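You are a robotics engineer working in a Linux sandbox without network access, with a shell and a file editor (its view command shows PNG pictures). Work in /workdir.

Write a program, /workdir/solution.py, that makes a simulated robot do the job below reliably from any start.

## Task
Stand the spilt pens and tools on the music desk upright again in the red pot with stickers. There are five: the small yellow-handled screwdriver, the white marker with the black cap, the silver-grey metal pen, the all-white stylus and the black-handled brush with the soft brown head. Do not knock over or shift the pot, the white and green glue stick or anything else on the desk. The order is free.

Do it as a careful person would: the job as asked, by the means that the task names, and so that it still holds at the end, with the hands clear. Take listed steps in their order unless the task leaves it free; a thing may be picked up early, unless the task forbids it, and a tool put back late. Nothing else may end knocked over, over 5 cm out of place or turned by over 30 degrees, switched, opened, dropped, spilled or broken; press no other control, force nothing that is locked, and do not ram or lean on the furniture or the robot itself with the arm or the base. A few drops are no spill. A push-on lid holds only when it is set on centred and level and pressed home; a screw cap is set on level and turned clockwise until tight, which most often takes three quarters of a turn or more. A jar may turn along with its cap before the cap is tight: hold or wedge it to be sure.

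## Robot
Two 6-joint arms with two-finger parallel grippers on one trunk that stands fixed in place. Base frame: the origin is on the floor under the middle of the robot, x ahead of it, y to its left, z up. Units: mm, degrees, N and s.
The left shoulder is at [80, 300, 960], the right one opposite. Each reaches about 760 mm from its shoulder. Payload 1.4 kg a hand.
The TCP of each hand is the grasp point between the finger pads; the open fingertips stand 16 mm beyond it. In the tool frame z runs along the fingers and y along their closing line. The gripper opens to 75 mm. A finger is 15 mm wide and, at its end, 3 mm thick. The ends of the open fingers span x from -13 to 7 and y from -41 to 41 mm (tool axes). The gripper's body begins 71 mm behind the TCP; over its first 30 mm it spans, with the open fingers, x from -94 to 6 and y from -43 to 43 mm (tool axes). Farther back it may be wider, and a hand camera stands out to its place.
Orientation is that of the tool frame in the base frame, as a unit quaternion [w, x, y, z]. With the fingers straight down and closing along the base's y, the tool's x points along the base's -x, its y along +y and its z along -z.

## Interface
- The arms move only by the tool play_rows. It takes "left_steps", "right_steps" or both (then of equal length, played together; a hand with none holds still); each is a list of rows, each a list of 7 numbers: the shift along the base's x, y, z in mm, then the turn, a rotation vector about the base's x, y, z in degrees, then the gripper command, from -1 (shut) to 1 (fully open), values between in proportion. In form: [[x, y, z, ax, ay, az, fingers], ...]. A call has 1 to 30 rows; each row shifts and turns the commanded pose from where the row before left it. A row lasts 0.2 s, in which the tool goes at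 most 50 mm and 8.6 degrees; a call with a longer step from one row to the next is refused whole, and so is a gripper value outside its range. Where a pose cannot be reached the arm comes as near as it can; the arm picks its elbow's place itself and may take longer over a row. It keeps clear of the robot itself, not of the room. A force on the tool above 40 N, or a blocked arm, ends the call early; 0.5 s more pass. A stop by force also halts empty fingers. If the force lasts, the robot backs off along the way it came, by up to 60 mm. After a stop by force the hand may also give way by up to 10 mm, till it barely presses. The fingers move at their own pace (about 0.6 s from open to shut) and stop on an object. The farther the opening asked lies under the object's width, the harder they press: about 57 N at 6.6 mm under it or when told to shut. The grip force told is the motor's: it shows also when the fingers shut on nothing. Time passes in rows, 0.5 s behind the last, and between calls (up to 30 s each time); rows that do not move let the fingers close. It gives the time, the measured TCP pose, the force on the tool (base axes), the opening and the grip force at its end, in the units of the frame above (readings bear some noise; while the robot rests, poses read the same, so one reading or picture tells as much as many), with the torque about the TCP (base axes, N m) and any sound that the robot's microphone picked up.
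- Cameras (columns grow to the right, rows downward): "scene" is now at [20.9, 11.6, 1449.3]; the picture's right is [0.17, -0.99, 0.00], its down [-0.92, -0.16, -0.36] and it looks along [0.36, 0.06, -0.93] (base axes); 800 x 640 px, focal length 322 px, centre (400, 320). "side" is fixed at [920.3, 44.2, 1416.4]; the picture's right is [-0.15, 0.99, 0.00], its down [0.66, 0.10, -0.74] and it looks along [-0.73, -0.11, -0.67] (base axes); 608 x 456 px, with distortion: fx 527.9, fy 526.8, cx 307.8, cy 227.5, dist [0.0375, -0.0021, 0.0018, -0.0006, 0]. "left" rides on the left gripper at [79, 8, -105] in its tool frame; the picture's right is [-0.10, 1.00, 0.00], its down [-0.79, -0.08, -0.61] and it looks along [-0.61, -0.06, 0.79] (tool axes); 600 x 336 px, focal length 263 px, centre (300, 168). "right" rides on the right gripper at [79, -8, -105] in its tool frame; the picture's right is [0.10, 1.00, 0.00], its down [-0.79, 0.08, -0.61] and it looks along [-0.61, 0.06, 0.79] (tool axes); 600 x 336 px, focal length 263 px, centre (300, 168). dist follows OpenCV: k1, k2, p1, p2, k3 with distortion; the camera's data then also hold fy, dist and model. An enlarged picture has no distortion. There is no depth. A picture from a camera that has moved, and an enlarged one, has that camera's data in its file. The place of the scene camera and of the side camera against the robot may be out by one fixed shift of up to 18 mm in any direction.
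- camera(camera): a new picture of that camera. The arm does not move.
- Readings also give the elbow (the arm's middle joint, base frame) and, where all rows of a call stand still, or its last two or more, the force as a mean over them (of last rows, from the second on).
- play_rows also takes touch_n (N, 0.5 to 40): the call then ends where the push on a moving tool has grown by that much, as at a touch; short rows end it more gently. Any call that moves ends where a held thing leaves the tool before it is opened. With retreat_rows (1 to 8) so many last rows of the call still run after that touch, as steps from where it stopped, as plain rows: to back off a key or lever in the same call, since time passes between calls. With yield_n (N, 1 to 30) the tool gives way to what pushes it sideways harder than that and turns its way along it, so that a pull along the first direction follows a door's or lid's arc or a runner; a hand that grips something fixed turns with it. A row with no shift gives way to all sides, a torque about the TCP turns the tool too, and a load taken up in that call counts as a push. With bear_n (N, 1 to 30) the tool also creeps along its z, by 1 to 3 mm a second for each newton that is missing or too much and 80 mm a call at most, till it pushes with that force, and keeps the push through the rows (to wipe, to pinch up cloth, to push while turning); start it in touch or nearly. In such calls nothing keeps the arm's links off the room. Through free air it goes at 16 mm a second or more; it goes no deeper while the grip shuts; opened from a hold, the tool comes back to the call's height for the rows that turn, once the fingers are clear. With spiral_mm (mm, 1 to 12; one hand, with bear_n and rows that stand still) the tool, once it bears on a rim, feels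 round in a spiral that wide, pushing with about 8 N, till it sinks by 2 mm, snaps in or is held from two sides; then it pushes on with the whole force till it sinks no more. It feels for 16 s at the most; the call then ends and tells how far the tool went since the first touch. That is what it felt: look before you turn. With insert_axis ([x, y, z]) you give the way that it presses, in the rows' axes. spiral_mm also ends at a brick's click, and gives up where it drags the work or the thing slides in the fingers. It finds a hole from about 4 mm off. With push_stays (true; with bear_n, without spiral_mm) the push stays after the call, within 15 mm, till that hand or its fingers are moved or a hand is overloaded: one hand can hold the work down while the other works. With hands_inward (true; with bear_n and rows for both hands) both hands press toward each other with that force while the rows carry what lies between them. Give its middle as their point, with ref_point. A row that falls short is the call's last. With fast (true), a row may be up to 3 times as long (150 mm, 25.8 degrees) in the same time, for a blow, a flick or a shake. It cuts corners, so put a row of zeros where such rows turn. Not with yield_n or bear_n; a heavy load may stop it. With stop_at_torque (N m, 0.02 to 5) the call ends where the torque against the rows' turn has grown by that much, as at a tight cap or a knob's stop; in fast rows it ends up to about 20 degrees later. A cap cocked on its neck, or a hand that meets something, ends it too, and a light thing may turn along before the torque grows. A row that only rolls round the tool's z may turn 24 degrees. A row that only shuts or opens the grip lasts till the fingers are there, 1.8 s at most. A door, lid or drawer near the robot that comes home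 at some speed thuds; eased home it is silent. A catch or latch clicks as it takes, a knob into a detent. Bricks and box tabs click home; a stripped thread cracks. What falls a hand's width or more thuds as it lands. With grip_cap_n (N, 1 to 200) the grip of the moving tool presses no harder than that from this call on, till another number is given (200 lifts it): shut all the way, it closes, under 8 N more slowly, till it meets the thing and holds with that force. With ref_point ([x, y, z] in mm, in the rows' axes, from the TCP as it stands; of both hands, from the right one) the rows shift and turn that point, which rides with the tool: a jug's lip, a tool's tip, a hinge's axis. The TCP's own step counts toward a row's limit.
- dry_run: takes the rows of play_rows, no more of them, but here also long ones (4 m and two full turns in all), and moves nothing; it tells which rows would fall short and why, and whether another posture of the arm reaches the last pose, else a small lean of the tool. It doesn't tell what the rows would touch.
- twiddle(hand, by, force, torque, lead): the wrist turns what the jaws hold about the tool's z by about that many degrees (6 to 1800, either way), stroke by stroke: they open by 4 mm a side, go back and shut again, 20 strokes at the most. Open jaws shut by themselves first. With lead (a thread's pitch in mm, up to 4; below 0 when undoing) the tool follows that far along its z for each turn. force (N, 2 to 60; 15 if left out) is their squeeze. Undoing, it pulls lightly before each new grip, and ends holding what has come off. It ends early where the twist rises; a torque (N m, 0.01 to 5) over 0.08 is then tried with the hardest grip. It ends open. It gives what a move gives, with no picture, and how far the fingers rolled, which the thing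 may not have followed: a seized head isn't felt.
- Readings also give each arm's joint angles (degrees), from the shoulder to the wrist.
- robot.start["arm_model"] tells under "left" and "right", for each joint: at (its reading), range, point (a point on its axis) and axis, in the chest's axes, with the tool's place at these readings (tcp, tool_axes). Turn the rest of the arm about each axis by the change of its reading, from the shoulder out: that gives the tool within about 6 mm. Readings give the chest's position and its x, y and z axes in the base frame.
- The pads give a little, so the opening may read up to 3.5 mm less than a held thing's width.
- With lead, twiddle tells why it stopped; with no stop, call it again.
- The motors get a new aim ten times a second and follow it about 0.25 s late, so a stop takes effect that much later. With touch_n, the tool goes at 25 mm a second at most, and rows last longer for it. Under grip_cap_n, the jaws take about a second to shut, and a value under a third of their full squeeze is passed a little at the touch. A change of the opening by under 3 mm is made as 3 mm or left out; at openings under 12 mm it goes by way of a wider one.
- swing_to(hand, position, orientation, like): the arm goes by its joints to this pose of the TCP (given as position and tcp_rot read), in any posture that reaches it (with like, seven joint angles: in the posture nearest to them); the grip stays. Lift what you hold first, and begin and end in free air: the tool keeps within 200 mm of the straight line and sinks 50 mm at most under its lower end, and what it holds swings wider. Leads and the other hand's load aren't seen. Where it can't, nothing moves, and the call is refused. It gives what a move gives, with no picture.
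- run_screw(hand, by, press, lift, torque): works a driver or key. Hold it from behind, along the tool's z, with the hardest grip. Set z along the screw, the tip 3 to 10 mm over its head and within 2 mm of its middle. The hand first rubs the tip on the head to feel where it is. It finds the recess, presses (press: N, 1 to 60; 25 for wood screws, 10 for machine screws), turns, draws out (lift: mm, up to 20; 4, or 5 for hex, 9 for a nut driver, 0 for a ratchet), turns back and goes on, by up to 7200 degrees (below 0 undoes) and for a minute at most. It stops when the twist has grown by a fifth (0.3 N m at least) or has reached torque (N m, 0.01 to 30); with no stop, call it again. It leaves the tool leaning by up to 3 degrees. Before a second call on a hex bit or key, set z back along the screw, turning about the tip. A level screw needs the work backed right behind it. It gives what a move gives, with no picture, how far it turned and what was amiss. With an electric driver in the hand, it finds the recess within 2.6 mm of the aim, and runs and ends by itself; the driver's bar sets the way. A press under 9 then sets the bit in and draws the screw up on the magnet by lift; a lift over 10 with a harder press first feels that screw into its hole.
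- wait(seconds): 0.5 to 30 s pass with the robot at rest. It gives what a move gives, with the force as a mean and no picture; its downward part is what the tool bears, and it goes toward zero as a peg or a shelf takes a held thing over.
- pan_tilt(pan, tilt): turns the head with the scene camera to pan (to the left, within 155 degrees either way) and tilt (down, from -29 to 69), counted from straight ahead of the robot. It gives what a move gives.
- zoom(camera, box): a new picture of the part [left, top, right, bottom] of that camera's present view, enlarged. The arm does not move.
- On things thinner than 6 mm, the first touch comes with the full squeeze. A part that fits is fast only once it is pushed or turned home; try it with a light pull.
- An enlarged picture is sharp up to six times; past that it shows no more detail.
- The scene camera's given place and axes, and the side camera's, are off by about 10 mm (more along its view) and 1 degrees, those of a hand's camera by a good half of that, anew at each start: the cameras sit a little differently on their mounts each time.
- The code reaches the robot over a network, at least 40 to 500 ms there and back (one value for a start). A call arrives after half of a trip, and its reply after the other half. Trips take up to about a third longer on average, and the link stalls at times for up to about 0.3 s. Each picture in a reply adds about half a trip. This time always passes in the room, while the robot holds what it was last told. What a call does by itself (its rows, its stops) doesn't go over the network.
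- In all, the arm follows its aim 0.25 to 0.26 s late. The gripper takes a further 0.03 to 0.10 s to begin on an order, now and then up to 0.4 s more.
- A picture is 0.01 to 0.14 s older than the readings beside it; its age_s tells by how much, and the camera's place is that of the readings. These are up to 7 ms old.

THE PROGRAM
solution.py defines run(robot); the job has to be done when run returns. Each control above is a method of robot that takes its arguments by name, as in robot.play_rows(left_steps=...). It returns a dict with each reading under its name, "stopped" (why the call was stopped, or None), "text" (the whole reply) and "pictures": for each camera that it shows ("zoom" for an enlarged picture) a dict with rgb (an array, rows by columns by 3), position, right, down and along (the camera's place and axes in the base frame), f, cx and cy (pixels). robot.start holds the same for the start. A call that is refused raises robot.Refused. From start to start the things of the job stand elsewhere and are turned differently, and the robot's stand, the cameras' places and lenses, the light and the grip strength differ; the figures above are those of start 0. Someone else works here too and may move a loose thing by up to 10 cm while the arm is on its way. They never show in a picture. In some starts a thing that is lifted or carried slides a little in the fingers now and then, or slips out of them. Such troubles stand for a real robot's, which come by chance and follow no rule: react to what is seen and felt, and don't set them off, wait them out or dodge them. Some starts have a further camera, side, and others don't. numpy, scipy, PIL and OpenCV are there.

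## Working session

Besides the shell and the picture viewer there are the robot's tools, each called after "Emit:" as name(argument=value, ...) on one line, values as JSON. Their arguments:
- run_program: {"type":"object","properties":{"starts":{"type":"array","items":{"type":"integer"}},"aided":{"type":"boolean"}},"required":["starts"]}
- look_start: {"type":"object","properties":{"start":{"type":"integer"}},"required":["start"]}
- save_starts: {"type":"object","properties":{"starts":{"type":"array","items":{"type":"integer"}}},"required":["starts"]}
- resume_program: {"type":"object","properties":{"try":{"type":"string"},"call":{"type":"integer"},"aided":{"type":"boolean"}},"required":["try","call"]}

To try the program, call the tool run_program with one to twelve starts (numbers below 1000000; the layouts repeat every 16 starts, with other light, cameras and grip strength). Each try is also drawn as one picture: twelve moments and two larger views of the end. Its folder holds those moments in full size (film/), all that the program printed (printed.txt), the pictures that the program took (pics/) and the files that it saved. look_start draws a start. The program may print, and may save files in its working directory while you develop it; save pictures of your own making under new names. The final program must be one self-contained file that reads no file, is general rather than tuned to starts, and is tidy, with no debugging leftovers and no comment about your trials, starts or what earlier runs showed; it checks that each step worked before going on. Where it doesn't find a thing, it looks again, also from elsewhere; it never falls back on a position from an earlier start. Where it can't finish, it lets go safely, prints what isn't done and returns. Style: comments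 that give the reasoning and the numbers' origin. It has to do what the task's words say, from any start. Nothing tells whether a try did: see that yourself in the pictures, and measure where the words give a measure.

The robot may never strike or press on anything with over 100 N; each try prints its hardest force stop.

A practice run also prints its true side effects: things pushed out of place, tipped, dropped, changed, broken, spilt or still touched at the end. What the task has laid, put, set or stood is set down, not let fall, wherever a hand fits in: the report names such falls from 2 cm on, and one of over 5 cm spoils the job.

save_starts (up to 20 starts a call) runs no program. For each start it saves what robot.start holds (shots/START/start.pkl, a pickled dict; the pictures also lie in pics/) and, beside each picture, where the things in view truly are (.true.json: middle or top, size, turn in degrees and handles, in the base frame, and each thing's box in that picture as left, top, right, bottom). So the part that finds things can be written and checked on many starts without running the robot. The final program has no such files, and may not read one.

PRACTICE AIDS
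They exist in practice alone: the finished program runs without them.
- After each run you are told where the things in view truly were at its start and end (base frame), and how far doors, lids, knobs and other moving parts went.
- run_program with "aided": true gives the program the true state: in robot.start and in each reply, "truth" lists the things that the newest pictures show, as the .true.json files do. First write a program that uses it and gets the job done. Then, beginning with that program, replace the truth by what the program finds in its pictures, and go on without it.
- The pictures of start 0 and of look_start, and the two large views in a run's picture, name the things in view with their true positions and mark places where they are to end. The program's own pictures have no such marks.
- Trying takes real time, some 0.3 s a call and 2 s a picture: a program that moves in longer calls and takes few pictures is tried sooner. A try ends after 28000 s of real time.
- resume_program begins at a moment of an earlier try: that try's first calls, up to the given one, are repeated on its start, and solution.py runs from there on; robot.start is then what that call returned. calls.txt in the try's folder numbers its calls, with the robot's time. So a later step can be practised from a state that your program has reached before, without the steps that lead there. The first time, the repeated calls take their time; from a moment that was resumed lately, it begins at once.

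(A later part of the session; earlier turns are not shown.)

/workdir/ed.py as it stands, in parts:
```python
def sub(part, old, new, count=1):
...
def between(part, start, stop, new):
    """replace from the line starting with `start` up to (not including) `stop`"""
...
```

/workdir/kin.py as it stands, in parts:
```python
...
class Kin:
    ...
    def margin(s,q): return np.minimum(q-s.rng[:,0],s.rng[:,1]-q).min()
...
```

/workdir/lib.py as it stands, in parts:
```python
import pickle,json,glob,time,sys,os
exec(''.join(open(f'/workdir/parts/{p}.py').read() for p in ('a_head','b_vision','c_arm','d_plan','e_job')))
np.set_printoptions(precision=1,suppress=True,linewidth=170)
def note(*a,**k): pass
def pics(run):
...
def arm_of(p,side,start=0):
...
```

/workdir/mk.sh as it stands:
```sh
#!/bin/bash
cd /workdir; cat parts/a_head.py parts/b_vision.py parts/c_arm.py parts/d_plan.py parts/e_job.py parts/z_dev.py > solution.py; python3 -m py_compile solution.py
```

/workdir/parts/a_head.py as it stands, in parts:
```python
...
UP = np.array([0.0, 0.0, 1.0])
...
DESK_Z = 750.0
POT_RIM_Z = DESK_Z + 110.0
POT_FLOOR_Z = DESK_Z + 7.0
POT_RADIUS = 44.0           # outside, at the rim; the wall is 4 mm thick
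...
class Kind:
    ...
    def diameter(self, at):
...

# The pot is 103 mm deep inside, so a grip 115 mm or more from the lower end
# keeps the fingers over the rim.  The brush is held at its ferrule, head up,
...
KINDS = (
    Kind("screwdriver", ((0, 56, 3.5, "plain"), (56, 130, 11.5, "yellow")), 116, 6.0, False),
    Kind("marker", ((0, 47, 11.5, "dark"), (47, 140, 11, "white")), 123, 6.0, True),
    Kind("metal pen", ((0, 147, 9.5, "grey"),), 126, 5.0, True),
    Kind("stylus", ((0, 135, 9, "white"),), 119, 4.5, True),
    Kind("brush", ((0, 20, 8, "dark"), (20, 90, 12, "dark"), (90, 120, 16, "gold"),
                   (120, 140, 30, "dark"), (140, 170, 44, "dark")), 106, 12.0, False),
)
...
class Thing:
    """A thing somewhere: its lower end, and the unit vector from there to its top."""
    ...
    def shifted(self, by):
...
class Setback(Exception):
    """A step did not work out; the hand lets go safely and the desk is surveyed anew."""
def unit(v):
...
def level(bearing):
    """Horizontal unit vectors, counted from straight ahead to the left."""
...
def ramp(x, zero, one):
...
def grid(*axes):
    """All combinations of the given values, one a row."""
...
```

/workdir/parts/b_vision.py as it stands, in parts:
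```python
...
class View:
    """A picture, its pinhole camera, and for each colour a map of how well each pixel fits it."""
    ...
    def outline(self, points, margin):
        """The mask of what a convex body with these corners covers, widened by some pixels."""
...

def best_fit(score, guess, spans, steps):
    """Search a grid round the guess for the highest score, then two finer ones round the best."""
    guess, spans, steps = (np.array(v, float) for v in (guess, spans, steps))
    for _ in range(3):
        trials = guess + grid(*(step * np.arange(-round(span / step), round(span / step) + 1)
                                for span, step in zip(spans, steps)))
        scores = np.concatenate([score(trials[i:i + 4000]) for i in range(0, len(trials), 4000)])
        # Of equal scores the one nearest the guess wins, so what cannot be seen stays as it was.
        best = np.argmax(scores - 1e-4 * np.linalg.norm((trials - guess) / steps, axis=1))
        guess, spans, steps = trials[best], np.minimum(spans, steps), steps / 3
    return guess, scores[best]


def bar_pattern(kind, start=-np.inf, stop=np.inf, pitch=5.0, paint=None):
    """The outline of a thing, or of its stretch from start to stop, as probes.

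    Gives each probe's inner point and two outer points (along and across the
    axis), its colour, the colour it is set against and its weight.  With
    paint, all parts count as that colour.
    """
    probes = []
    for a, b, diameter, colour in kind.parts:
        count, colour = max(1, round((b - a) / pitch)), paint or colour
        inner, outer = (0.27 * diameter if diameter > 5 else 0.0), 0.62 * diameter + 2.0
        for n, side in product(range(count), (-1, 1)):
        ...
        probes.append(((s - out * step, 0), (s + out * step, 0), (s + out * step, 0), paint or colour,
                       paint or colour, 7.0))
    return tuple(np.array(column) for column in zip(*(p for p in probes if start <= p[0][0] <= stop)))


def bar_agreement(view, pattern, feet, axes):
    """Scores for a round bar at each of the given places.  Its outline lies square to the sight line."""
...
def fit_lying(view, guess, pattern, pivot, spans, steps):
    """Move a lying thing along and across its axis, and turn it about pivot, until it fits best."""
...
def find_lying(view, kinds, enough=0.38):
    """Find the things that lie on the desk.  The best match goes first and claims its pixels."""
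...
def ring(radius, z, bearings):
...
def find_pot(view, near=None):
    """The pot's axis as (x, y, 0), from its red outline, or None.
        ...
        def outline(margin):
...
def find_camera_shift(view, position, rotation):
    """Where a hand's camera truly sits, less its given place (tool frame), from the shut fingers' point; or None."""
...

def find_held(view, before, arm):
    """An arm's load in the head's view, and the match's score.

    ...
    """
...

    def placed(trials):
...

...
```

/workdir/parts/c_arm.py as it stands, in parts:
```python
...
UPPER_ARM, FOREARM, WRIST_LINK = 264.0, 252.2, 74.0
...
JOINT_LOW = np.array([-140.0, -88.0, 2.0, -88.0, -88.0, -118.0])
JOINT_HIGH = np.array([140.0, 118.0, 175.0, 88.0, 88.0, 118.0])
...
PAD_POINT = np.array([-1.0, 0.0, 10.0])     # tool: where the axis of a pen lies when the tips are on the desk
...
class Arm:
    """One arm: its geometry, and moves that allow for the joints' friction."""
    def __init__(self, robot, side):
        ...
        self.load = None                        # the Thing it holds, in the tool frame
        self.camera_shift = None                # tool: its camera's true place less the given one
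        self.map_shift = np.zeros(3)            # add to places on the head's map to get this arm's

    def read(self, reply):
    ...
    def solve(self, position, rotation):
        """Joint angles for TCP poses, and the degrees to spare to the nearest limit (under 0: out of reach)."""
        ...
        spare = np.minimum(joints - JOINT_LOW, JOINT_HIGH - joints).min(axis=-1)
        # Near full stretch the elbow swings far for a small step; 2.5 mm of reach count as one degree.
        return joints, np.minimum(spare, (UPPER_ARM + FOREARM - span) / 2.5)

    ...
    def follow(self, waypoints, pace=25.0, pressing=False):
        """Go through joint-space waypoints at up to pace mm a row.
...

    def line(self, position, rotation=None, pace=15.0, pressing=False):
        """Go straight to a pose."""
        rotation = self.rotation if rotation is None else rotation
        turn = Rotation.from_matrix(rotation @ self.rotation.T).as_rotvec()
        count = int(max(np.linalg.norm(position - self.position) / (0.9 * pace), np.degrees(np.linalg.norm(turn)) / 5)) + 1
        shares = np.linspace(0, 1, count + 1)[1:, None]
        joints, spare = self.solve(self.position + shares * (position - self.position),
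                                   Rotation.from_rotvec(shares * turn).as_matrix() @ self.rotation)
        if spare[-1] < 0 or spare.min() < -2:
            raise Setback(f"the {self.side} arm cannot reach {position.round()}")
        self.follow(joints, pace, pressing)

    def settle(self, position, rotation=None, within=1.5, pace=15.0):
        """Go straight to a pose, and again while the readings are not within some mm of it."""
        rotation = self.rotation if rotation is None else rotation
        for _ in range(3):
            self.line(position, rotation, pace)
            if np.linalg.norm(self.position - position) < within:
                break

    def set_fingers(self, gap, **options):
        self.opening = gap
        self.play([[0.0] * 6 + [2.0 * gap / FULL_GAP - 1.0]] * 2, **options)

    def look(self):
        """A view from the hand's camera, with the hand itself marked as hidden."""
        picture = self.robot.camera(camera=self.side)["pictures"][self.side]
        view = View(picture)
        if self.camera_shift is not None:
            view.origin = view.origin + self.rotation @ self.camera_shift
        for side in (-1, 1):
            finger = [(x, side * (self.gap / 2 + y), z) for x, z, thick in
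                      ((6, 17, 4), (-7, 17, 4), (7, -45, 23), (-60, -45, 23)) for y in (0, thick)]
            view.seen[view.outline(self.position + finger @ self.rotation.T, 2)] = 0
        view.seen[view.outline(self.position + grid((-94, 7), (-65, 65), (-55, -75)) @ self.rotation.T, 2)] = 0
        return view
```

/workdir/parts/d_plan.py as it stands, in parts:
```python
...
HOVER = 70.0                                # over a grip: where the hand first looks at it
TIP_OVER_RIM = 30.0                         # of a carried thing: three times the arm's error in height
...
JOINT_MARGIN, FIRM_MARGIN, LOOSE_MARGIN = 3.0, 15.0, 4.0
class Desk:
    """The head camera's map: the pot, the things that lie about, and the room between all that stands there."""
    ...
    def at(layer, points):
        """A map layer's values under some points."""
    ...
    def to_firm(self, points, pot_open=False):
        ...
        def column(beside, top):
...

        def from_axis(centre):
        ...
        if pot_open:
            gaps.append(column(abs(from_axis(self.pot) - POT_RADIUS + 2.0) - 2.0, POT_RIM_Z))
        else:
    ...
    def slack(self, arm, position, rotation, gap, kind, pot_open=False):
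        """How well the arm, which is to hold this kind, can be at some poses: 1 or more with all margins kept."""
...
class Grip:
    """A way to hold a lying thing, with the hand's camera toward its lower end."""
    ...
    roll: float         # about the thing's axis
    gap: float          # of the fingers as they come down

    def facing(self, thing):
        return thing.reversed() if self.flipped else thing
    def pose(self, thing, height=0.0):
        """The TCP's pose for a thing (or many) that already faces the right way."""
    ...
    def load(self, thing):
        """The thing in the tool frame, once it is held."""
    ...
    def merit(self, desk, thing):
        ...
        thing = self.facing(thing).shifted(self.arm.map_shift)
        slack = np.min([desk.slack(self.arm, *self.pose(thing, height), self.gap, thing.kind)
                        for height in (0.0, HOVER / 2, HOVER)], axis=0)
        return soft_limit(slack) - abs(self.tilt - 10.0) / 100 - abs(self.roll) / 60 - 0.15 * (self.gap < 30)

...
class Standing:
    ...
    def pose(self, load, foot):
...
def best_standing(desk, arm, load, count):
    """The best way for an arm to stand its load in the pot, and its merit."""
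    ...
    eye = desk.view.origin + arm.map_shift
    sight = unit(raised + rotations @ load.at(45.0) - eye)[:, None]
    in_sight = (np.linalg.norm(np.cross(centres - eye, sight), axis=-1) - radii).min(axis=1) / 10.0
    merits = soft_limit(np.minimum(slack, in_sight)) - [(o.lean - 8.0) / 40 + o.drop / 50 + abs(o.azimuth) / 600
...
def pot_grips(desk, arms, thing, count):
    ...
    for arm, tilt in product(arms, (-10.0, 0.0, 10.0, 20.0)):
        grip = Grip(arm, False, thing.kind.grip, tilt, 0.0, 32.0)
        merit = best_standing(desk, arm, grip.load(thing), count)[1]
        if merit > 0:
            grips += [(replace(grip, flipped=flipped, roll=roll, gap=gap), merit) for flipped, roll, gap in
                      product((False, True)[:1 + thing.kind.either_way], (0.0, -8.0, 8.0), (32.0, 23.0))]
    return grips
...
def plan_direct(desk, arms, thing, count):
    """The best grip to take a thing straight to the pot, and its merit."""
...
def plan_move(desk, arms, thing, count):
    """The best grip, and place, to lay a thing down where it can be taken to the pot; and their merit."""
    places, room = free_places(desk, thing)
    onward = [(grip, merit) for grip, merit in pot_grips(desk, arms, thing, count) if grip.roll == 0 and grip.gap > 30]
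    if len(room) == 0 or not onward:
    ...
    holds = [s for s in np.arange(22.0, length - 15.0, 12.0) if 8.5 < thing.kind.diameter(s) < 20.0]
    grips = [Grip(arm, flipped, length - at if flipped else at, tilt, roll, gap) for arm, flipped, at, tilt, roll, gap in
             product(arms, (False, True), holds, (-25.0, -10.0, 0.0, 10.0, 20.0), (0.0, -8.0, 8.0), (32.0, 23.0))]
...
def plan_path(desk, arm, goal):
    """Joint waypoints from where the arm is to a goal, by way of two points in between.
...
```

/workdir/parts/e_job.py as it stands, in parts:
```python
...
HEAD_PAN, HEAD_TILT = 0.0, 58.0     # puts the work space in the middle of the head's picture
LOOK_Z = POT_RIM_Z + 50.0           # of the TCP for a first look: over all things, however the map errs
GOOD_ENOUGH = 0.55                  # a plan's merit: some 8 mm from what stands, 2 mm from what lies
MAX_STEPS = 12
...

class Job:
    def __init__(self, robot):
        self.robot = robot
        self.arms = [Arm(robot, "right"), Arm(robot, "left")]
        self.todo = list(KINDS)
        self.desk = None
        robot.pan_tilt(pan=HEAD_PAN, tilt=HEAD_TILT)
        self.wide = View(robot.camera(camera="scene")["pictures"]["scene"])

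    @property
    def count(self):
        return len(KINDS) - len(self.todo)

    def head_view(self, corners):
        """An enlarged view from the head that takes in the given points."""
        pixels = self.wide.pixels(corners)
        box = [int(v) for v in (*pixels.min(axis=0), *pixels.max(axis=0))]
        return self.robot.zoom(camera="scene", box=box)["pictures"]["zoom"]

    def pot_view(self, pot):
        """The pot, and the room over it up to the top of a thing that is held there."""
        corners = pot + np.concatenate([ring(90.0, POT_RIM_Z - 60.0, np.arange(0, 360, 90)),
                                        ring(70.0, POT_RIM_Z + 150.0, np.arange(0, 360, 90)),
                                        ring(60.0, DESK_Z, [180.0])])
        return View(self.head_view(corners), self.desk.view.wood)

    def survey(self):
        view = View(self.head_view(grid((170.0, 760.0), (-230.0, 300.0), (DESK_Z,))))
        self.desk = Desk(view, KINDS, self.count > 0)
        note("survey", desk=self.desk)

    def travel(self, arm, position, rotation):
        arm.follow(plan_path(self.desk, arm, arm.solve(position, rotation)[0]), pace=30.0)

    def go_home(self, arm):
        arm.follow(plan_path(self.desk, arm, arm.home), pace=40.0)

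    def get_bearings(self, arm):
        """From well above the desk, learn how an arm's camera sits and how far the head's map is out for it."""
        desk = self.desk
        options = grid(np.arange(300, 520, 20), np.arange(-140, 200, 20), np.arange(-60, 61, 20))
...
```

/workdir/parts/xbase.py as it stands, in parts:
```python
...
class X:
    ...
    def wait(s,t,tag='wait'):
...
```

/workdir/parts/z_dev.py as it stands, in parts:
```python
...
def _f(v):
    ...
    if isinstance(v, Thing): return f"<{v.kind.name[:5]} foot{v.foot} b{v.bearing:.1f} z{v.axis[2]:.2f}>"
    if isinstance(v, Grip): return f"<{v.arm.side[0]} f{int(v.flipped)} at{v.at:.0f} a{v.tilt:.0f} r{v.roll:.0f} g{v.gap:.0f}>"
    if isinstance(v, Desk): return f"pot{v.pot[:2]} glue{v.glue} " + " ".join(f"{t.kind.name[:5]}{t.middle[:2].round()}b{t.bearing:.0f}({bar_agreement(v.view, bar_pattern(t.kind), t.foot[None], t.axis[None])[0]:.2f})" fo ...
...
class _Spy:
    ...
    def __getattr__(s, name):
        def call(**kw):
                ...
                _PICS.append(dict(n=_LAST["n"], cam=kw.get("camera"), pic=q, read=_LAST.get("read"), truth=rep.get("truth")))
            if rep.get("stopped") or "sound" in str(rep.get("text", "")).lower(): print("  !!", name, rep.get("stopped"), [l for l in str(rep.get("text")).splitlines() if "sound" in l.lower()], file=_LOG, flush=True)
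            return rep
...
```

View /workdir/v.png

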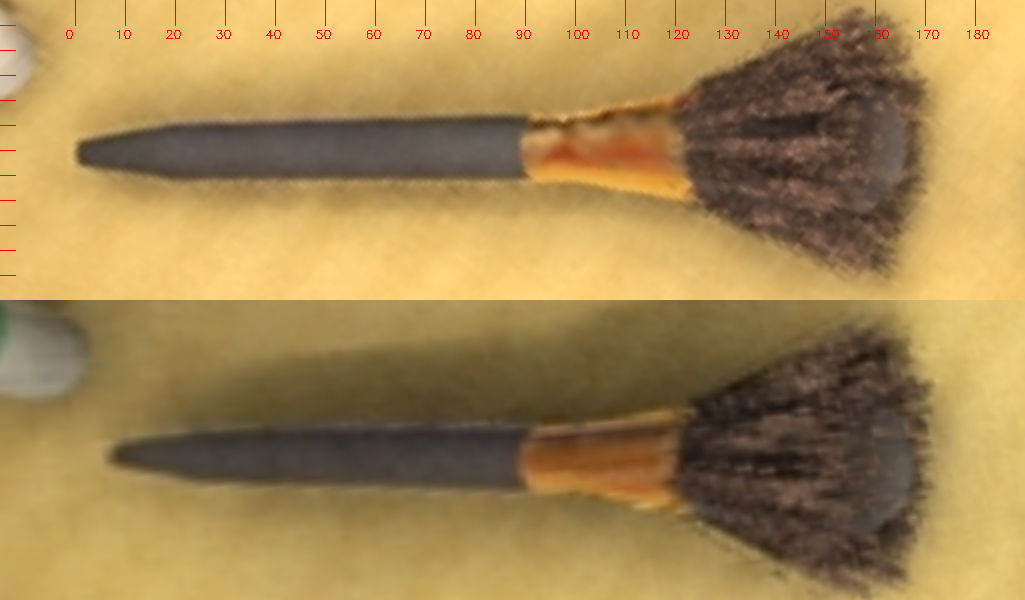

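```bash
cd /workdir; python3 - <<'EOF'
from ed import *
sub('a_head','POT_FLOOR_Z = DESK_Z + 7.0','POT_FLOOR_Z = DESK_Z + 4.0')
sub('a_head','''((0, 20, 8, "dark"), (20, 90, 12, "dark"), (90, 120, 16, "gold"),
                   (120, 140, 30, "dark"), (140, 170, 44, "dark")), 106, 12.0, False),''',
'''((0, 18, 8, "dark"), (18, 90, 12, "dark"), (90, 106, 14.5, "gold"), (106, 122, 19, "gold"),
                   (122, 140, 32, "dark"), (140, 168, 46, "dark")), 106, 12.0, False),''')
sub('a_head','The pot is 103 mm deep inside','The pot is 106 mm deep inside')
between('b_vision','def best_fit(','def bar_pattern','''def best_fit(score, guess, spans, steps):
    """Search a grid round the guess for the highest score, then two finer ones round the best.

    Where the score has a flat top, its middle is taken; so what cannot be seen stays as it was guessed.
    """
    guess, spans, steps = (np.array(v, float) for v in (guess, spans, steps))
    for _ in range(3):
        offsets = grid(*(step * np.arange(-round(span / step), round(span / step) + 1) for span, step in zip(spans, steps)))
        scores = np.concatenate([score(guess + offsets[i:i + 4000]) for i in range(0, len(offsets), 4000)])
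        best = np.argmax(scores - 1e-4 * np.linalg.norm(offsets / steps, axis=1))
        weights = np.exp((scores - scores[best]) / 0.008) * (abs(offsets - offsets[best]) <= 4.5 * steps).all(axis=1)
        guess, spans, steps = guess + weights @ offsets / weights.sum(), np.minimum(spans, steps), steps / 3
    return guess, scores[best]


''')
sub('b_vision','def bar_pattern(kind, start=-np.inf, stop=np.inf, pitch=5.0, paint=None):','def bar_pattern(kind, start=-np.inf, stop=np.inf, pitch=5.0, paint=None, end_weight=7.0):')
sub('b_vision','paint or colour, 7.0))','paint or colour, end_weight))')
between('b_vision','def find_held(',None,'''def mark_changes(view, before):
    """Add a map "new" of what differs from an earlier view.  A shadow keeps the hue, and takes under half the light."""
    change = np.log((view.rgb + 12.0) / (before.rgb + 12.0))
    still = (view.maps["wood"] > 0.5) & (before.maps["wood"] > 0.5) | (view.maps["red"] > 0.5) & (before.maps["red"] > 0.5)
    if still.any():
        change -= np.median(change[still], axis=0)
    light = change.mean(axis=-1)
    hue = abs(change - light[..., None]).max(axis=-1)
    view.maps["new"] = np.max([ramp(hue, 0.09, 0.20), ramp(light, 0.15, 0.35), ramp(light, -0.6, -0.9)], axis=0)


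def find_held(sightings, at):
    """Where a held thing is in the last of some head views, and the match's score.

    Each sighting is a view with its changes marked, the thing as the arm's
    readings have it, and the fingers' closing line.  One horizontal offset and
    one turn in the fingers, which hold it at "at", must fit all of them.  Only
    the lower part is used, since the fingers hide the rest.
    """
    pattern = bar_pattern(sightings[0][1].kind, stop=at - 40.0, pitch=4.0, paint="new", end_weight=22.0)

    def placed(thing, closing, trials):
        angles = np.radians(trials[:, 2:])
        axes = np.cos(angles) * thing.axis + np.sin(angles) * np.cross(closing, thing.axis)
        return thing.at(at) + np.pad(trials[:, :2], ((0, 0), (0, 1))) - at * axes, axes

    def score(trials):
        fits = [bar_agreement(view, pattern, *placed(thing, closing, trials)) for view, thing, closing in sightings]
        return np.mean(fits, axis=0) - (np.hypot(trials[:, 0], trials[:, 1]) / 150) ** 2 - (trials[:, 2] / 80) ** 2

    best, fit = best_fit(score, (0, 0, 0), (54, 54, 30), (3, 3, 3))
    feet, axes = placed(*sightings[-1][1:], best[None])
    note("held", best=best, fit=fit)
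    return Thing(sightings[0][1].kind, feet[0], axes[0]), fit


''')
sub('c_arm','2.5 mm of reach count as one degree','5 mm of reach count as one degree')
sub('c_arm','(UPPER_ARM + FOREARM - span) / 2.5)','(UPPER_ARM + FOREARM - span) / 5.0)')
EOF
python3 - <<'EOF'
exec(open('/workdir/lib.py').read())
P={p['n']:p for p in pics('009')}
# brush close fits
for n,foot,b in ((160,(555.8,3.9),146.7),(163,(563.8,16.3),149),(165,(562.6,12.7),144.6),(169,(565.2,16.5),146)):
    a=arm_of(P[n],'right'); a.camera_shift=np.array([0.4,2,0.3])
    class R:
        def camera(s,camera): return {'pictures':{camera:P[n]['pic']}}
    a.robot=R(); v=a.look()
    g=Thing(KINDS[-1],np.array([*foot,762.]),level(np.array(b)))
    for pat in (bar_pattern(g.kind,106-55,pitch=3.0),bar_pattern(g.kind,106-65,106+20,pitch=3.0)):
        t,s=fit_lying(v,g,pat,106,(14,12,6),(2,1,2)); print(n,t.at(106),round(t.bearing,1),round(s,2),end=' | ')
    print()
w=np.array([200,170,90.])
for bn,ns,kind,tilt in ((83,(85,87,89,91),KINDS[2],10),(114,(116,118),KINDS[1],-10)):
    bf=View(P[bn]['pic'],w); S=[]
    for n in ns:
        a=arm_of(P[n],'left'); v=View(P[n]['pic'],w); mark_changes(v,bf)
        th=Thing(kind,np.array([0,0,750+kind.axis_z]),np.array([1.,0,0])); ld=Grip(a,False,kind.grip,tilt,0,32).load(th)
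        th=Thing(kind,a.position+a.rotation@ld.foot-(18,7,0),a.rotation@ld.axis)
        S.append((v,th,a.rotation[:,1])); h1,f1=find_held(S[-1:],kind.grip); h,f=find_held(S,kind.grip)
        print(n,h1.foot-th.foot,round(f1,2),h.foot-th.foot,h.axis*10,th.axis*10,round(f,2))
EOF
```

```text
160 [471.8  72.  762. ] 147.2 0.81 | 160 [473.3  70.9 762. ] 148.0 0.85 | 
163 [475.5  73.4 762. ] 146.0 0.76 | 163 [475.7  73.3 762. ] 146.9 0.8 | 
165 [476.5  75.3 762. ] 147.0 0.72 | 165 [476.3  74.6 762. ] 148.3 0.77 | 
169 [483.4  69.4 762. ] 150.7 0.67 | 169 [483.3  69.4 762. ] 150.7 0.74 | 
85 [-15.4  11.6   4.4] 0.82 [-15.4  11.6   4.4] [ 2.  -2.3  9.5] [ 1.  -1.1  9.9] 0.82
87 [-14.9  10.2   1.5] 0.81 [-15.4  11.7   4.1] [ 1.9 -2.2  9.6] [ 0.9 -1.   9.9] 0.8
89 [-19.2  11.6   5. ] 0.8 [-15.9  12.    4.4] [ 1.9 -2.3  9.5] [ 0.9 -1.1  9.9] 0.77
91 [-15.7   6.9   0.7] 0.81 [-15.9   9.9   2.9] [ 1.6 -1.9  9.7] [ 0.9 -1.   9.9] 0.66
116 [-10.4   7.8   2.9] 0.53 [-10.4   7.8   2.9] [ 1.7 -2.   9.7] [ 1.  -1.1  9.9] 0.53
118 [-10.8   9.2   2.7] 0.45 [-10.9   8.5   4. ] [ 1.9 -2.2  9.6] [ 0.9 -1.1  9.9] 0.47
```

```bash
cd /workdir; python3 - <<'EOF'
from ed import *
# planner
sub('d_plan','''            gaps.append(column(abs(from_axis(self.pot) - POT_RADIUS + 2.0) - 2.0, POT_RIM_Z))''',
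'''            # To touch the rim from above does no harm, so it needs only half the margin.
            gaps.append(column(abs(from_axis(self.pot) - POT_RADIUS + 2.0) - 2.0, POT_RIM_Z) + FIRM_MARGIN / 2)''')
sub('d_plan','''    gap: float          # of the fingers as they come down

''','''    play: float         # between the thing and each finger as they come down

    def gap(self, thing):
        """The fingers slope back over the next 20 mm, where the thing may be thicker."""
        return max(thing.kind.diameter(self.at), thing.kind.diameter(self.at + 20.0)) + 2.0 * self.play

''')
sub('d_plan','*self.pose(thing, height), self.gap, thing.kind)','*self.pose(thing, height), self.gap(thing), thing.kind)')
sub('d_plan','abs(self.tilt - 10.0) / 100 - abs(self.roll) / 60 - 0.15 * (self.gap < 30)','abs(self.tilt - 12.0) / 100 - abs(self.roll) / 60 - (10.0 - self.play) / 25')
sub('d_plan','tilt, 0.0, 32.0)','tilt, 0.0, 10.0)')
sub('d_plan','roll=roll, gap=gap), merit) for flipped, roll, gap in','roll=roll, play=play), merit) for flipped, roll, play in')
sub('d_plan','(32.0, 23.0)','(10.0, 6.0)',2)
sub('d_plan','grip.gap > 30','grip.play > 8')
sub('d_plan','at, tilt, roll, gap) for arm, flipped, at, tilt, roll, gap in','at, tilt, roll, play) for arm, flipped, at, tilt, roll, play in')
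sub('d_plan','''    sight = unit(raised + rotations @ load.at(45.0) - eye)[:, None]
    in_sight = (np.linalg.norm(np.cross(centres - eye, sight), axis=-1) - radii).min(axis=1) / 10.0''',
'''    sights = unit(raised + np.array([rotations @ load.at(s) for s in (0.0, 30.0, 60.0)]) - eye)[:, :, None]
    in_sight = (np.linalg.norm(np.cross(centres - eye, sights), axis=-1) - radii).min(axis=(0, 2)) / 12.0''')
sub('z_dev','g{v.gap:.0f}','p{v.play:.0f}')
# arm
between('c_arm','    def line(self','    def set_fingers','''    def line(self, position, rotation=None, pace=15.0, pressing=False):
        """Go straight to a pose."""
        rotation = self.rotation if rotation is None else rotation
        turn = Rotation.from_matrix(rotation @ self.rotation.T).as_rotvec()
        count = int(max(np.linalg.norm(position - self.position) / (0.9 * pace), np.degrees(np.linalg.norm(turn)) / 5)) + 1
        shares = np.linspace(0, 1, count + 1)[1:, None]
        joints, spare = self.solve(self.position + shares * (position - self.position),
                                   Rotation.from_rotvec(shares * turn).as_matrix() @ self.rotation)
        if spare[-1] < 0 or spare.min() < -2:
            raise Setback(f"the {self.side} arm cannot reach {position.round()}")
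        self.follow(joints, pace, pressing)

    def withdraw(self, shift):
        """Shift the hand as nearly as its joints allow, without turning it more than they need."""
        shares = np.linspace(0, 1, int(np.linalg.norm(shift) / 10.0) + 2)[1:, None]
        joints = self.solve(self.position + shares * shift, np.broadcast_to(self.rotation, (len(shares), 3, 3)))[0]
        self.follow(np.clip(joints, JOINT_LOW + 1.0, JOINT_HIGH - 1.0), pace=12.0)

    def lower(self, position, rotation, beyond):
        """Go down to a pose and up to so far beyond it, until something stops the hand; then ease off.

        The joints are soft, about 0.7 N a mm, so a touch shows as the hand
        lagging behind, long before the force tells.  Gives whether it touched.
        """
        for depth in np.arange(-4.0, beyond + 1.0, 4.0):
            self.line(position - depth * UP, rotation, pace=8.0, pressing=True)
            lag = self.position[2] - (position[2] - depth)
            note("down", lag=lag, depth=depth, arm=self)
            if lag > 5.0:
                self.follow([self.joints], pressing=True)
                return True
        return False

    def holds(self):
        return self.load is not None and self.gap > 3.0

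    def held(self):
        """The load where the readings have it."""
        return Thing(self.load.kind, self.position + self.rotation @ self.load.foot, self.rotation @ self.load.axis)

''')
between('e_job','class Job:',None,'''class Job:
    def __init__(self, robot):
        self.robot = robot
        self.arms = [Arm(robot, "right"), Arm(robot, "left")]
        self.oriented = set()       # the arms whose camera_shift and map_shift can be trusted
        self.in_pot = set()         # names
        self.desk = None
        self.pot_spot = None        # the middle of the pot's close-ups
        self.pot_before = None      # the close-up of the last survey
        robot.pan_tilt(pan=HEAD_PAN, tilt=HEAD_TILT)
        self.wide = View(robot.camera(camera="scene")["pictures"]["scene"])

    # ---- looking from the head ----

    def enlarged(self, corners, wood=None):
        """A view from the head that just takes in the given points."""
        pixels = self.wide.pixels(corners)
        box = [int(v) for v in (*pixels.min(axis=0), *pixels.max(axis=0))]
        return View(self.robot.zoom(camera="scene", box=box)["pictures"]["zoom"], wood)

    def pot_view(self):
        """The pot, and the room over it for a thing that is held there."""
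        around = np.arange(0, 360, 90)
        corners = [ring(90.0, POT_RIM_Z, around), ring(70.0, POT_RIM_Z + 120.0, around), ring(70.0, DESK_Z, around)]
        return self.enlarged(self.pot_spot + np.concatenate(corners), self.desk.view.wood)

    def survey(self, handled=None):
        """Map the desk, with both arms at home, and see whether the thing last handled is now in the pot."""
        view = self.enlarged(grid((170.0, 760.0), (-230.0, 300.0), (DESK_Z,)))
        self.desk = Desk(view, KINDS, bool(self.in_pot) or handled is not None)
        note("survey", desk=self.desk)
        if self.pot_spot is None or np.linalg.norm(self.desk.pot - self.pot_spot) > 25.0:
            self.pot_spot, self.pot_before = self.desk.pot, None
        before, self.pot_before = self.pot_before, self.pot_view()
        lying = {thing.kind.name for thing in self.desk.lying}
        self.in_pot -= lying
        if handled is not None and handled.name not in lying:
            added = 1000.0 if before is None else added_to_pot(self.pot_before, before, self.desk.pot)
            note("added", added=added, view=self.pot_before)
            if added > 150.0:
                self.in_pot.add(handled.name)

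    # ---- moving ----

    def travel(self, arm, position, rotation):
        joints, spare = arm.solve(position, rotation)
        if spare < 0:
            raise Setback(f"the {arm.side} arm cannot reach {position.round()}")
        arm.follow(plan_path(self.desk, arm, joints), pace=30.0)

    def go_home(self, arm):
        arm.follow(plan_path(self.desk, arm, arm.home), pace=40.0)

    def get_bearings(self, arm):
        """From well above the desk, learn how an arm's camera sits and how far the head's map is out for it."""
        desk = self.desk
        options = grid(np.arange(300, 520, 20), np.arange(-140, 200, 20), np.arange(-60, 61, 20))
        positions = np.c_[options[:, :2], np.full(len(options), LOOK_Z)]
        ahead = level(options[:, 2])
        rotations = np.stack([-ahead, np.cross(UP, ahead), np.broadcast_to(-UP, ahead.shape)], axis=-1)
        # The camera sees the desk 90 mm past the fingertips, and should find bare wood there.
        behind = positions + 90.0 * ahead
        merits = np.minimum(desk.slack(arm, positions, rotations, 0.0, None) / 2, desk.at(desk.to_cover, behind) / 30)
        merits = np.minimum(merits, 1.0)
        for thing in desk.lying:
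            off = np.linalg.norm((thing.middle - positions + 20.0 * ahead)[:, :2], axis=1)
            merits += 0.1 * ramp(off, 220.0, 60.0)
        arm.set_fingers(0.0)
        for _ in range(3):
            best = np.argmax(merits)
            merits[np.linalg.norm(behind - behind[best], axis=1) < 35.0] = -np.inf
            self.travel(arm, positions[best], rotations[best])
            arm.camera_shift = np.zeros(3)
            view = arm.look()
            shift = find_camera_shift(view, arm.position, arm.rotation)
            note("bearings", arm=arm, view=view, shift=shift)
            if shift is None:
                continue
            view.origin = view.origin + arm.rotation @ shift
            pairs = product(find_lying(view, [thing.kind for thing in desk.lying]), desk.lying)
            shifts = [seen.middle - mapped.middle for seen, mapped in pairs if seen.kind is mapped.kind]
            shifts = [s for s in shifts if np.linalg.norm(s) < 65.0]
            note("shifts", shifts=shifts)
            if shifts:
                arm.camera_shift, arm.map_shift = shift, np.median(shifts, axis=0)
                self.oriented.add(arm)
                return
        raise Setback(f"the {arm.side} hand's camera does not bear out the map")

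    # ---- taking and laying down ----

    def take(self, grip, mapped):
        """Steer the fingers onto a thing by the hand's camera, grip it and lift it."""
        arm = grip.arm
        thing = grip.facing(mapped).shifted(arm.map_shift)
        arm.set_fingers(grip.gap(thing))
        self.travel(arm, *grip.pose(thing, HOVER))
        view = arm.look()
        seen, score = fit_lying(view, thing, bar_pattern(thing.kind, grip.at - 85.0), grip.at, (24, 22, 9), (4, 2, 3))
        note("hover", arm=arm, view=view, thing=seen, guess=thing, score=score)
        if score < 0.4:
            self.oriented.discard(arm)
            raise Setback("it is not where it was")
        arm.map_shift = arm.map_shift + seen.at(grip.at) - thing.at(grip.at)
        thing = seen
        # Sideways first, while the hand is still high.
        arm.line(*grip.pose(thing, HOVER - 15.0))
        for height in (30.0, 16.0, 16.0, 16.0):
            arm.line(*grip.pose(thing, height))
            thing = self.sight(grip, thing)
            aside = (grip.pose(thing)[0] - arm.position) @ np.cross(UP, thing.axis)
            if height < 20.0 and abs(aside) < 0.4 * grip.play:
                break
        position, rotation = grip.pose(thing)
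        if not arm.lower(position, rotation, 24.0) or arm.position[2] > position[2] + 16.0:
            raise Setback("the fingers do not meet the desk where it should be")
        desk_z = arm.position[2] - position[2]
        thing = self.sight(grip, thing.shifted(desk_z * UP))
        arm.set_fingers(0.0)
        note("gripped", arm=arm, desk_z=desk_z)
        # The pads give by up to 3.5 mm.
        if not thing.kind.diameter(grip.at) - 4.5 < arm.gap < grip.gap(thing) - 2.0 * grip.play + 2.0:
            raise Setback("the fingers missed it")
        # The fingers have centred the thing and turned it parallel to them, but where they hold it is as seen.
        at = (arm.position + arm.rotation @ PAD_POINT - thing.foot) @ thing.axis
        arm.load = replace(grip, at=at).load(thing.shifted(-desk_z * UP))
        arm.withdraw(HOVER * UP)
        note("lifted", arm=arm, at=at)
        if not arm.holds():
            raise Setback("it slipped out of the fingers")

    def sight(self, grip, thing):
        """Look again, from close by, at the stretch of a thing that is to be gripped."""
        view = grip.arm.look()
        pattern = bar_pattern(thing.kind, grip.at - 62.0, grip.at + 28.0, pitch=3.0)
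        seen, score = fit_lying(view, thing, pattern, grip.at, (10, 7, 4), (2, 1, 2))
        note("sight", arm=grip.arm, view=view, thing=seen, guess=thing, score=score)
        if score < 0.35:
            raise Setback("it is no longer under the fingers")
        return seen

    def lay(self, grip, place):
        """Lay the load down on the desk."""
        arm = grip.arm
        place = grip.facing(place).shifted(arm.map_shift)
        self.travel(arm, *grip.pose(place, HOVER / 2))
        arm.lower(*grip.pose(place), 24.0)
        arm.set_fingers(grip.gap(place))
        arm.load = None
        arm.withdraw(HOVER * UP)

    # ---- standing a thing in the pot ----

    def stand(self, arm):
        """Carry the load over the pot, steer its lower end by the head camera, lower it in and let go."""
        desk, count = self.desk, len(self.in_pot)
        standing = best_standing(desk, arm, arm.load, count)[0]
        foot = standing.foot(desk.pot, count)
        over = foot + (POT_RIM_Z + TIP_OVER_RIM - foot[2]) * UP
        position, rotation = standing.pose(arm.load, over + arm.map_shift - 10.0 * level(standing.azimuth))
        self.travel(arm, position, rotation)
        at = float((PAD_POINT - arm.load.foot) @ arm.load.axis)
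        sightings = []
        for _ in range(4):
            view = self.pot_view()
            pot = find_pot(view, desk.pot)
            mark_changes(view, self.pot_before)
            sightings.append((view, arm.held().shifted(-arm.map_shift), arm.rotation[:, 1]))
            held, score = find_held(sightings[-2:], at)
            note("over", arm=arm, view=view, thing=held, score=score, pot=pot, standing=standing, read=arm.held())
            if pot is None or np.linalg.norm(pot - desk.pot) > 12.0:
                raise Setback("the pot is not where it was")
            if score < 0.3:
                raise Setback("it is not seen over the pot")
            error = (standing.foot(pot, count) - held.foot) * (1, 1, 0)
            position = arm.position + error
            if np.linalg.norm(error) < 6.0 and len(sightings) > 1:
                break
            arm.line(position, rotation, pace=10.0)
        position = position - (held.foot[2] - foot[2]) * UP
        touched = arm.lower(position, rotation, 12.0)
        note("in", arm=arm, goal=position, touched=touched, view=self.pot_view())
        if arm.position[2] > position[2] + 18.0:
            raise Setback("it does not go down to the pot's floor")
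        arm.set_fingers(arm.gap + 12.0)
        arm.load = None
        desk.filled = True
        arm.withdraw(10.0 * UP - 5.0 * level(standing.azimuth))
        arm.withdraw(25.0 * UP - 45.0 * level(standing.azimuth))

    # ---- the order of things ----

    def choose(self):
        """The next thing, the grip for it, and where to lay it first (None: it goes straight to the pot)."""
        # The short screwdriver is best put in first and the brush, whose head is in the way, last.
        favour = {"screwdriver": 0.4, "brush": -0.4}
        count = len(self.in_pot)
        plans = [(thing, *plan_direct(self.desk, self.arms, thing, count)) for thing in self.desk.lying]
        note("plans", plans=[(t.kind.name, g, m) for t, g, m in plans])
        plans = [(thing, grip, None, merit) for thing, grip, merit in plans]
        if max(plan[3] for plan in plans) < GOOD_ENOUGH:
            moves = [(thing, *plan_move(self.desk, self.arms, thing, count)) for thing in self.desk.lying]
            plans += [(thing, grip, place, merit - 0.15) for thing, grip, place, merit in moves]
        good = [plan for plan in plans if plan[3] >= GOOD_ENOUGH]
        thing, grip, place, merit = (max(good, key=lambda plan: plan[3] + favour.get(plan[0].kind.name, 0.0)) if good
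                                     else max(plans, key=lambda plan: plan[3]))
        note("choice", thing=thing, grip=grip, place=place, merit=merit)
        if merit < 0.0:
            raise Setback("no hand has room to take any of the things")
        return thing, grip, place

    def step(self):
        """Bring one thing to the pot, or to a better place; after a setback, leave things safe."""
        thing, grip, place = self.choose()
        arm = grip.arm
        try:
            if arm not in self.oriented:
                self.get_bearings(arm)
            self.take(grip, thing)
            if place is None:
                self.stand(arm)
            else:
                self.lay(grip, place)
        except Setback as trouble:
            print(f"{thing.kind.name}: {trouble}")
            note("setback", trouble=trouble, arm=arm)
            self.back_off(grip, thing)
        self.go_home(arm)
        return thing.kind

    def back_off(self, grip, thing):
        """Get clear of the desk and the pot, and lay what is still held back where it came from."""
        arm = grip.arm
        arm.read(self.robot.wait(seconds=0.5))
        if arm.holds():
            foot = arm.held().foot - arm.map_shift
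            if np.linalg.norm((foot - self.desk.pot)[:2]) < POT_RADIUS + 30.0:
                arm.withdraw(max(POT_RIM_Z + TIP_OVER_RIM - foot[2], 0.0) * UP)
            self.lay(grip, thing)
        else:
            arm.load = None
            arm.set_fingers(grip.gap(grip.facing(thing)))
            arm.withdraw(max(DESK_Z + HOVER - arm.position[2], 0.0) * UP)


def run(robot):
    job = Job(robot)
    job.survey()
    for _ in range(MAX_STEPS):
        if not job.desk.lying:
            break
        job.survey(job.step())
    print("in the pot:", len(job.in_pot))


''')
open('/workdir/parts/b_vision.py','a').write('''def added_to_pot(view, before, pot):
    """The area (mm2) of what is new in and over the pot's mouth, and is not the pot itself."""
    mark_changes(view, before)
    mouth = view.outline(pot + np.concatenate([ring(POT_RADIUS + r, POT_RIM_Z + z, np.arange(0, 360, 15))
                                               for r, z in ((-4, 0), (10, 35))]), 1)
    new = (view.maps["new"] > 0.5) & (view.maps["red"] < 0.5) & mouth
    new = cv2.morphologyEx(new.astype(np.uint8), cv2.MORPH_OPEN, np.ones((5, 5), np.uint8))
    return new.sum() * (np.linalg.norm(pot + POT_RIM_Z * UP - view.origin) / view.focal) ** 2


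''')
sub('c_arm','self.camera_shift = None ','self.camera_shift = np.zeros(3) ')
sub('c_arm','''        if self.camera_shift is not None:
            view.origin = view.origin + self.rotation @ self.camera_shift''','''        view.origin = view.origin + self.rotation @ self.camera_shift''')
sub('z_dev','''            if rep.get("stopped") or''','''            if rep.get("truth") and name in ("zoom", "camera"):
                up = [f"{t['name'][:8]} c{t['centre']} tilt{t['tilt']} yaw{t['yaw']} foot{t['foot_top_z'][0]}" for t in rep["truth"] if "tilt" in t and t["centre"][2] > 790 and t["name"] not in ("pen pot", "glue stick") and _LAST.get(t["name"]) != t["centre"]]
                _LAST.update({t["name"]: t.get("centre") for t in rep["truth"]})
                if up: print("  TRUE", up, file=_LOG, flush=True)
            if rep.get("stopped") or''')
EOF
./mk.sh
```

```text
(no output)
```

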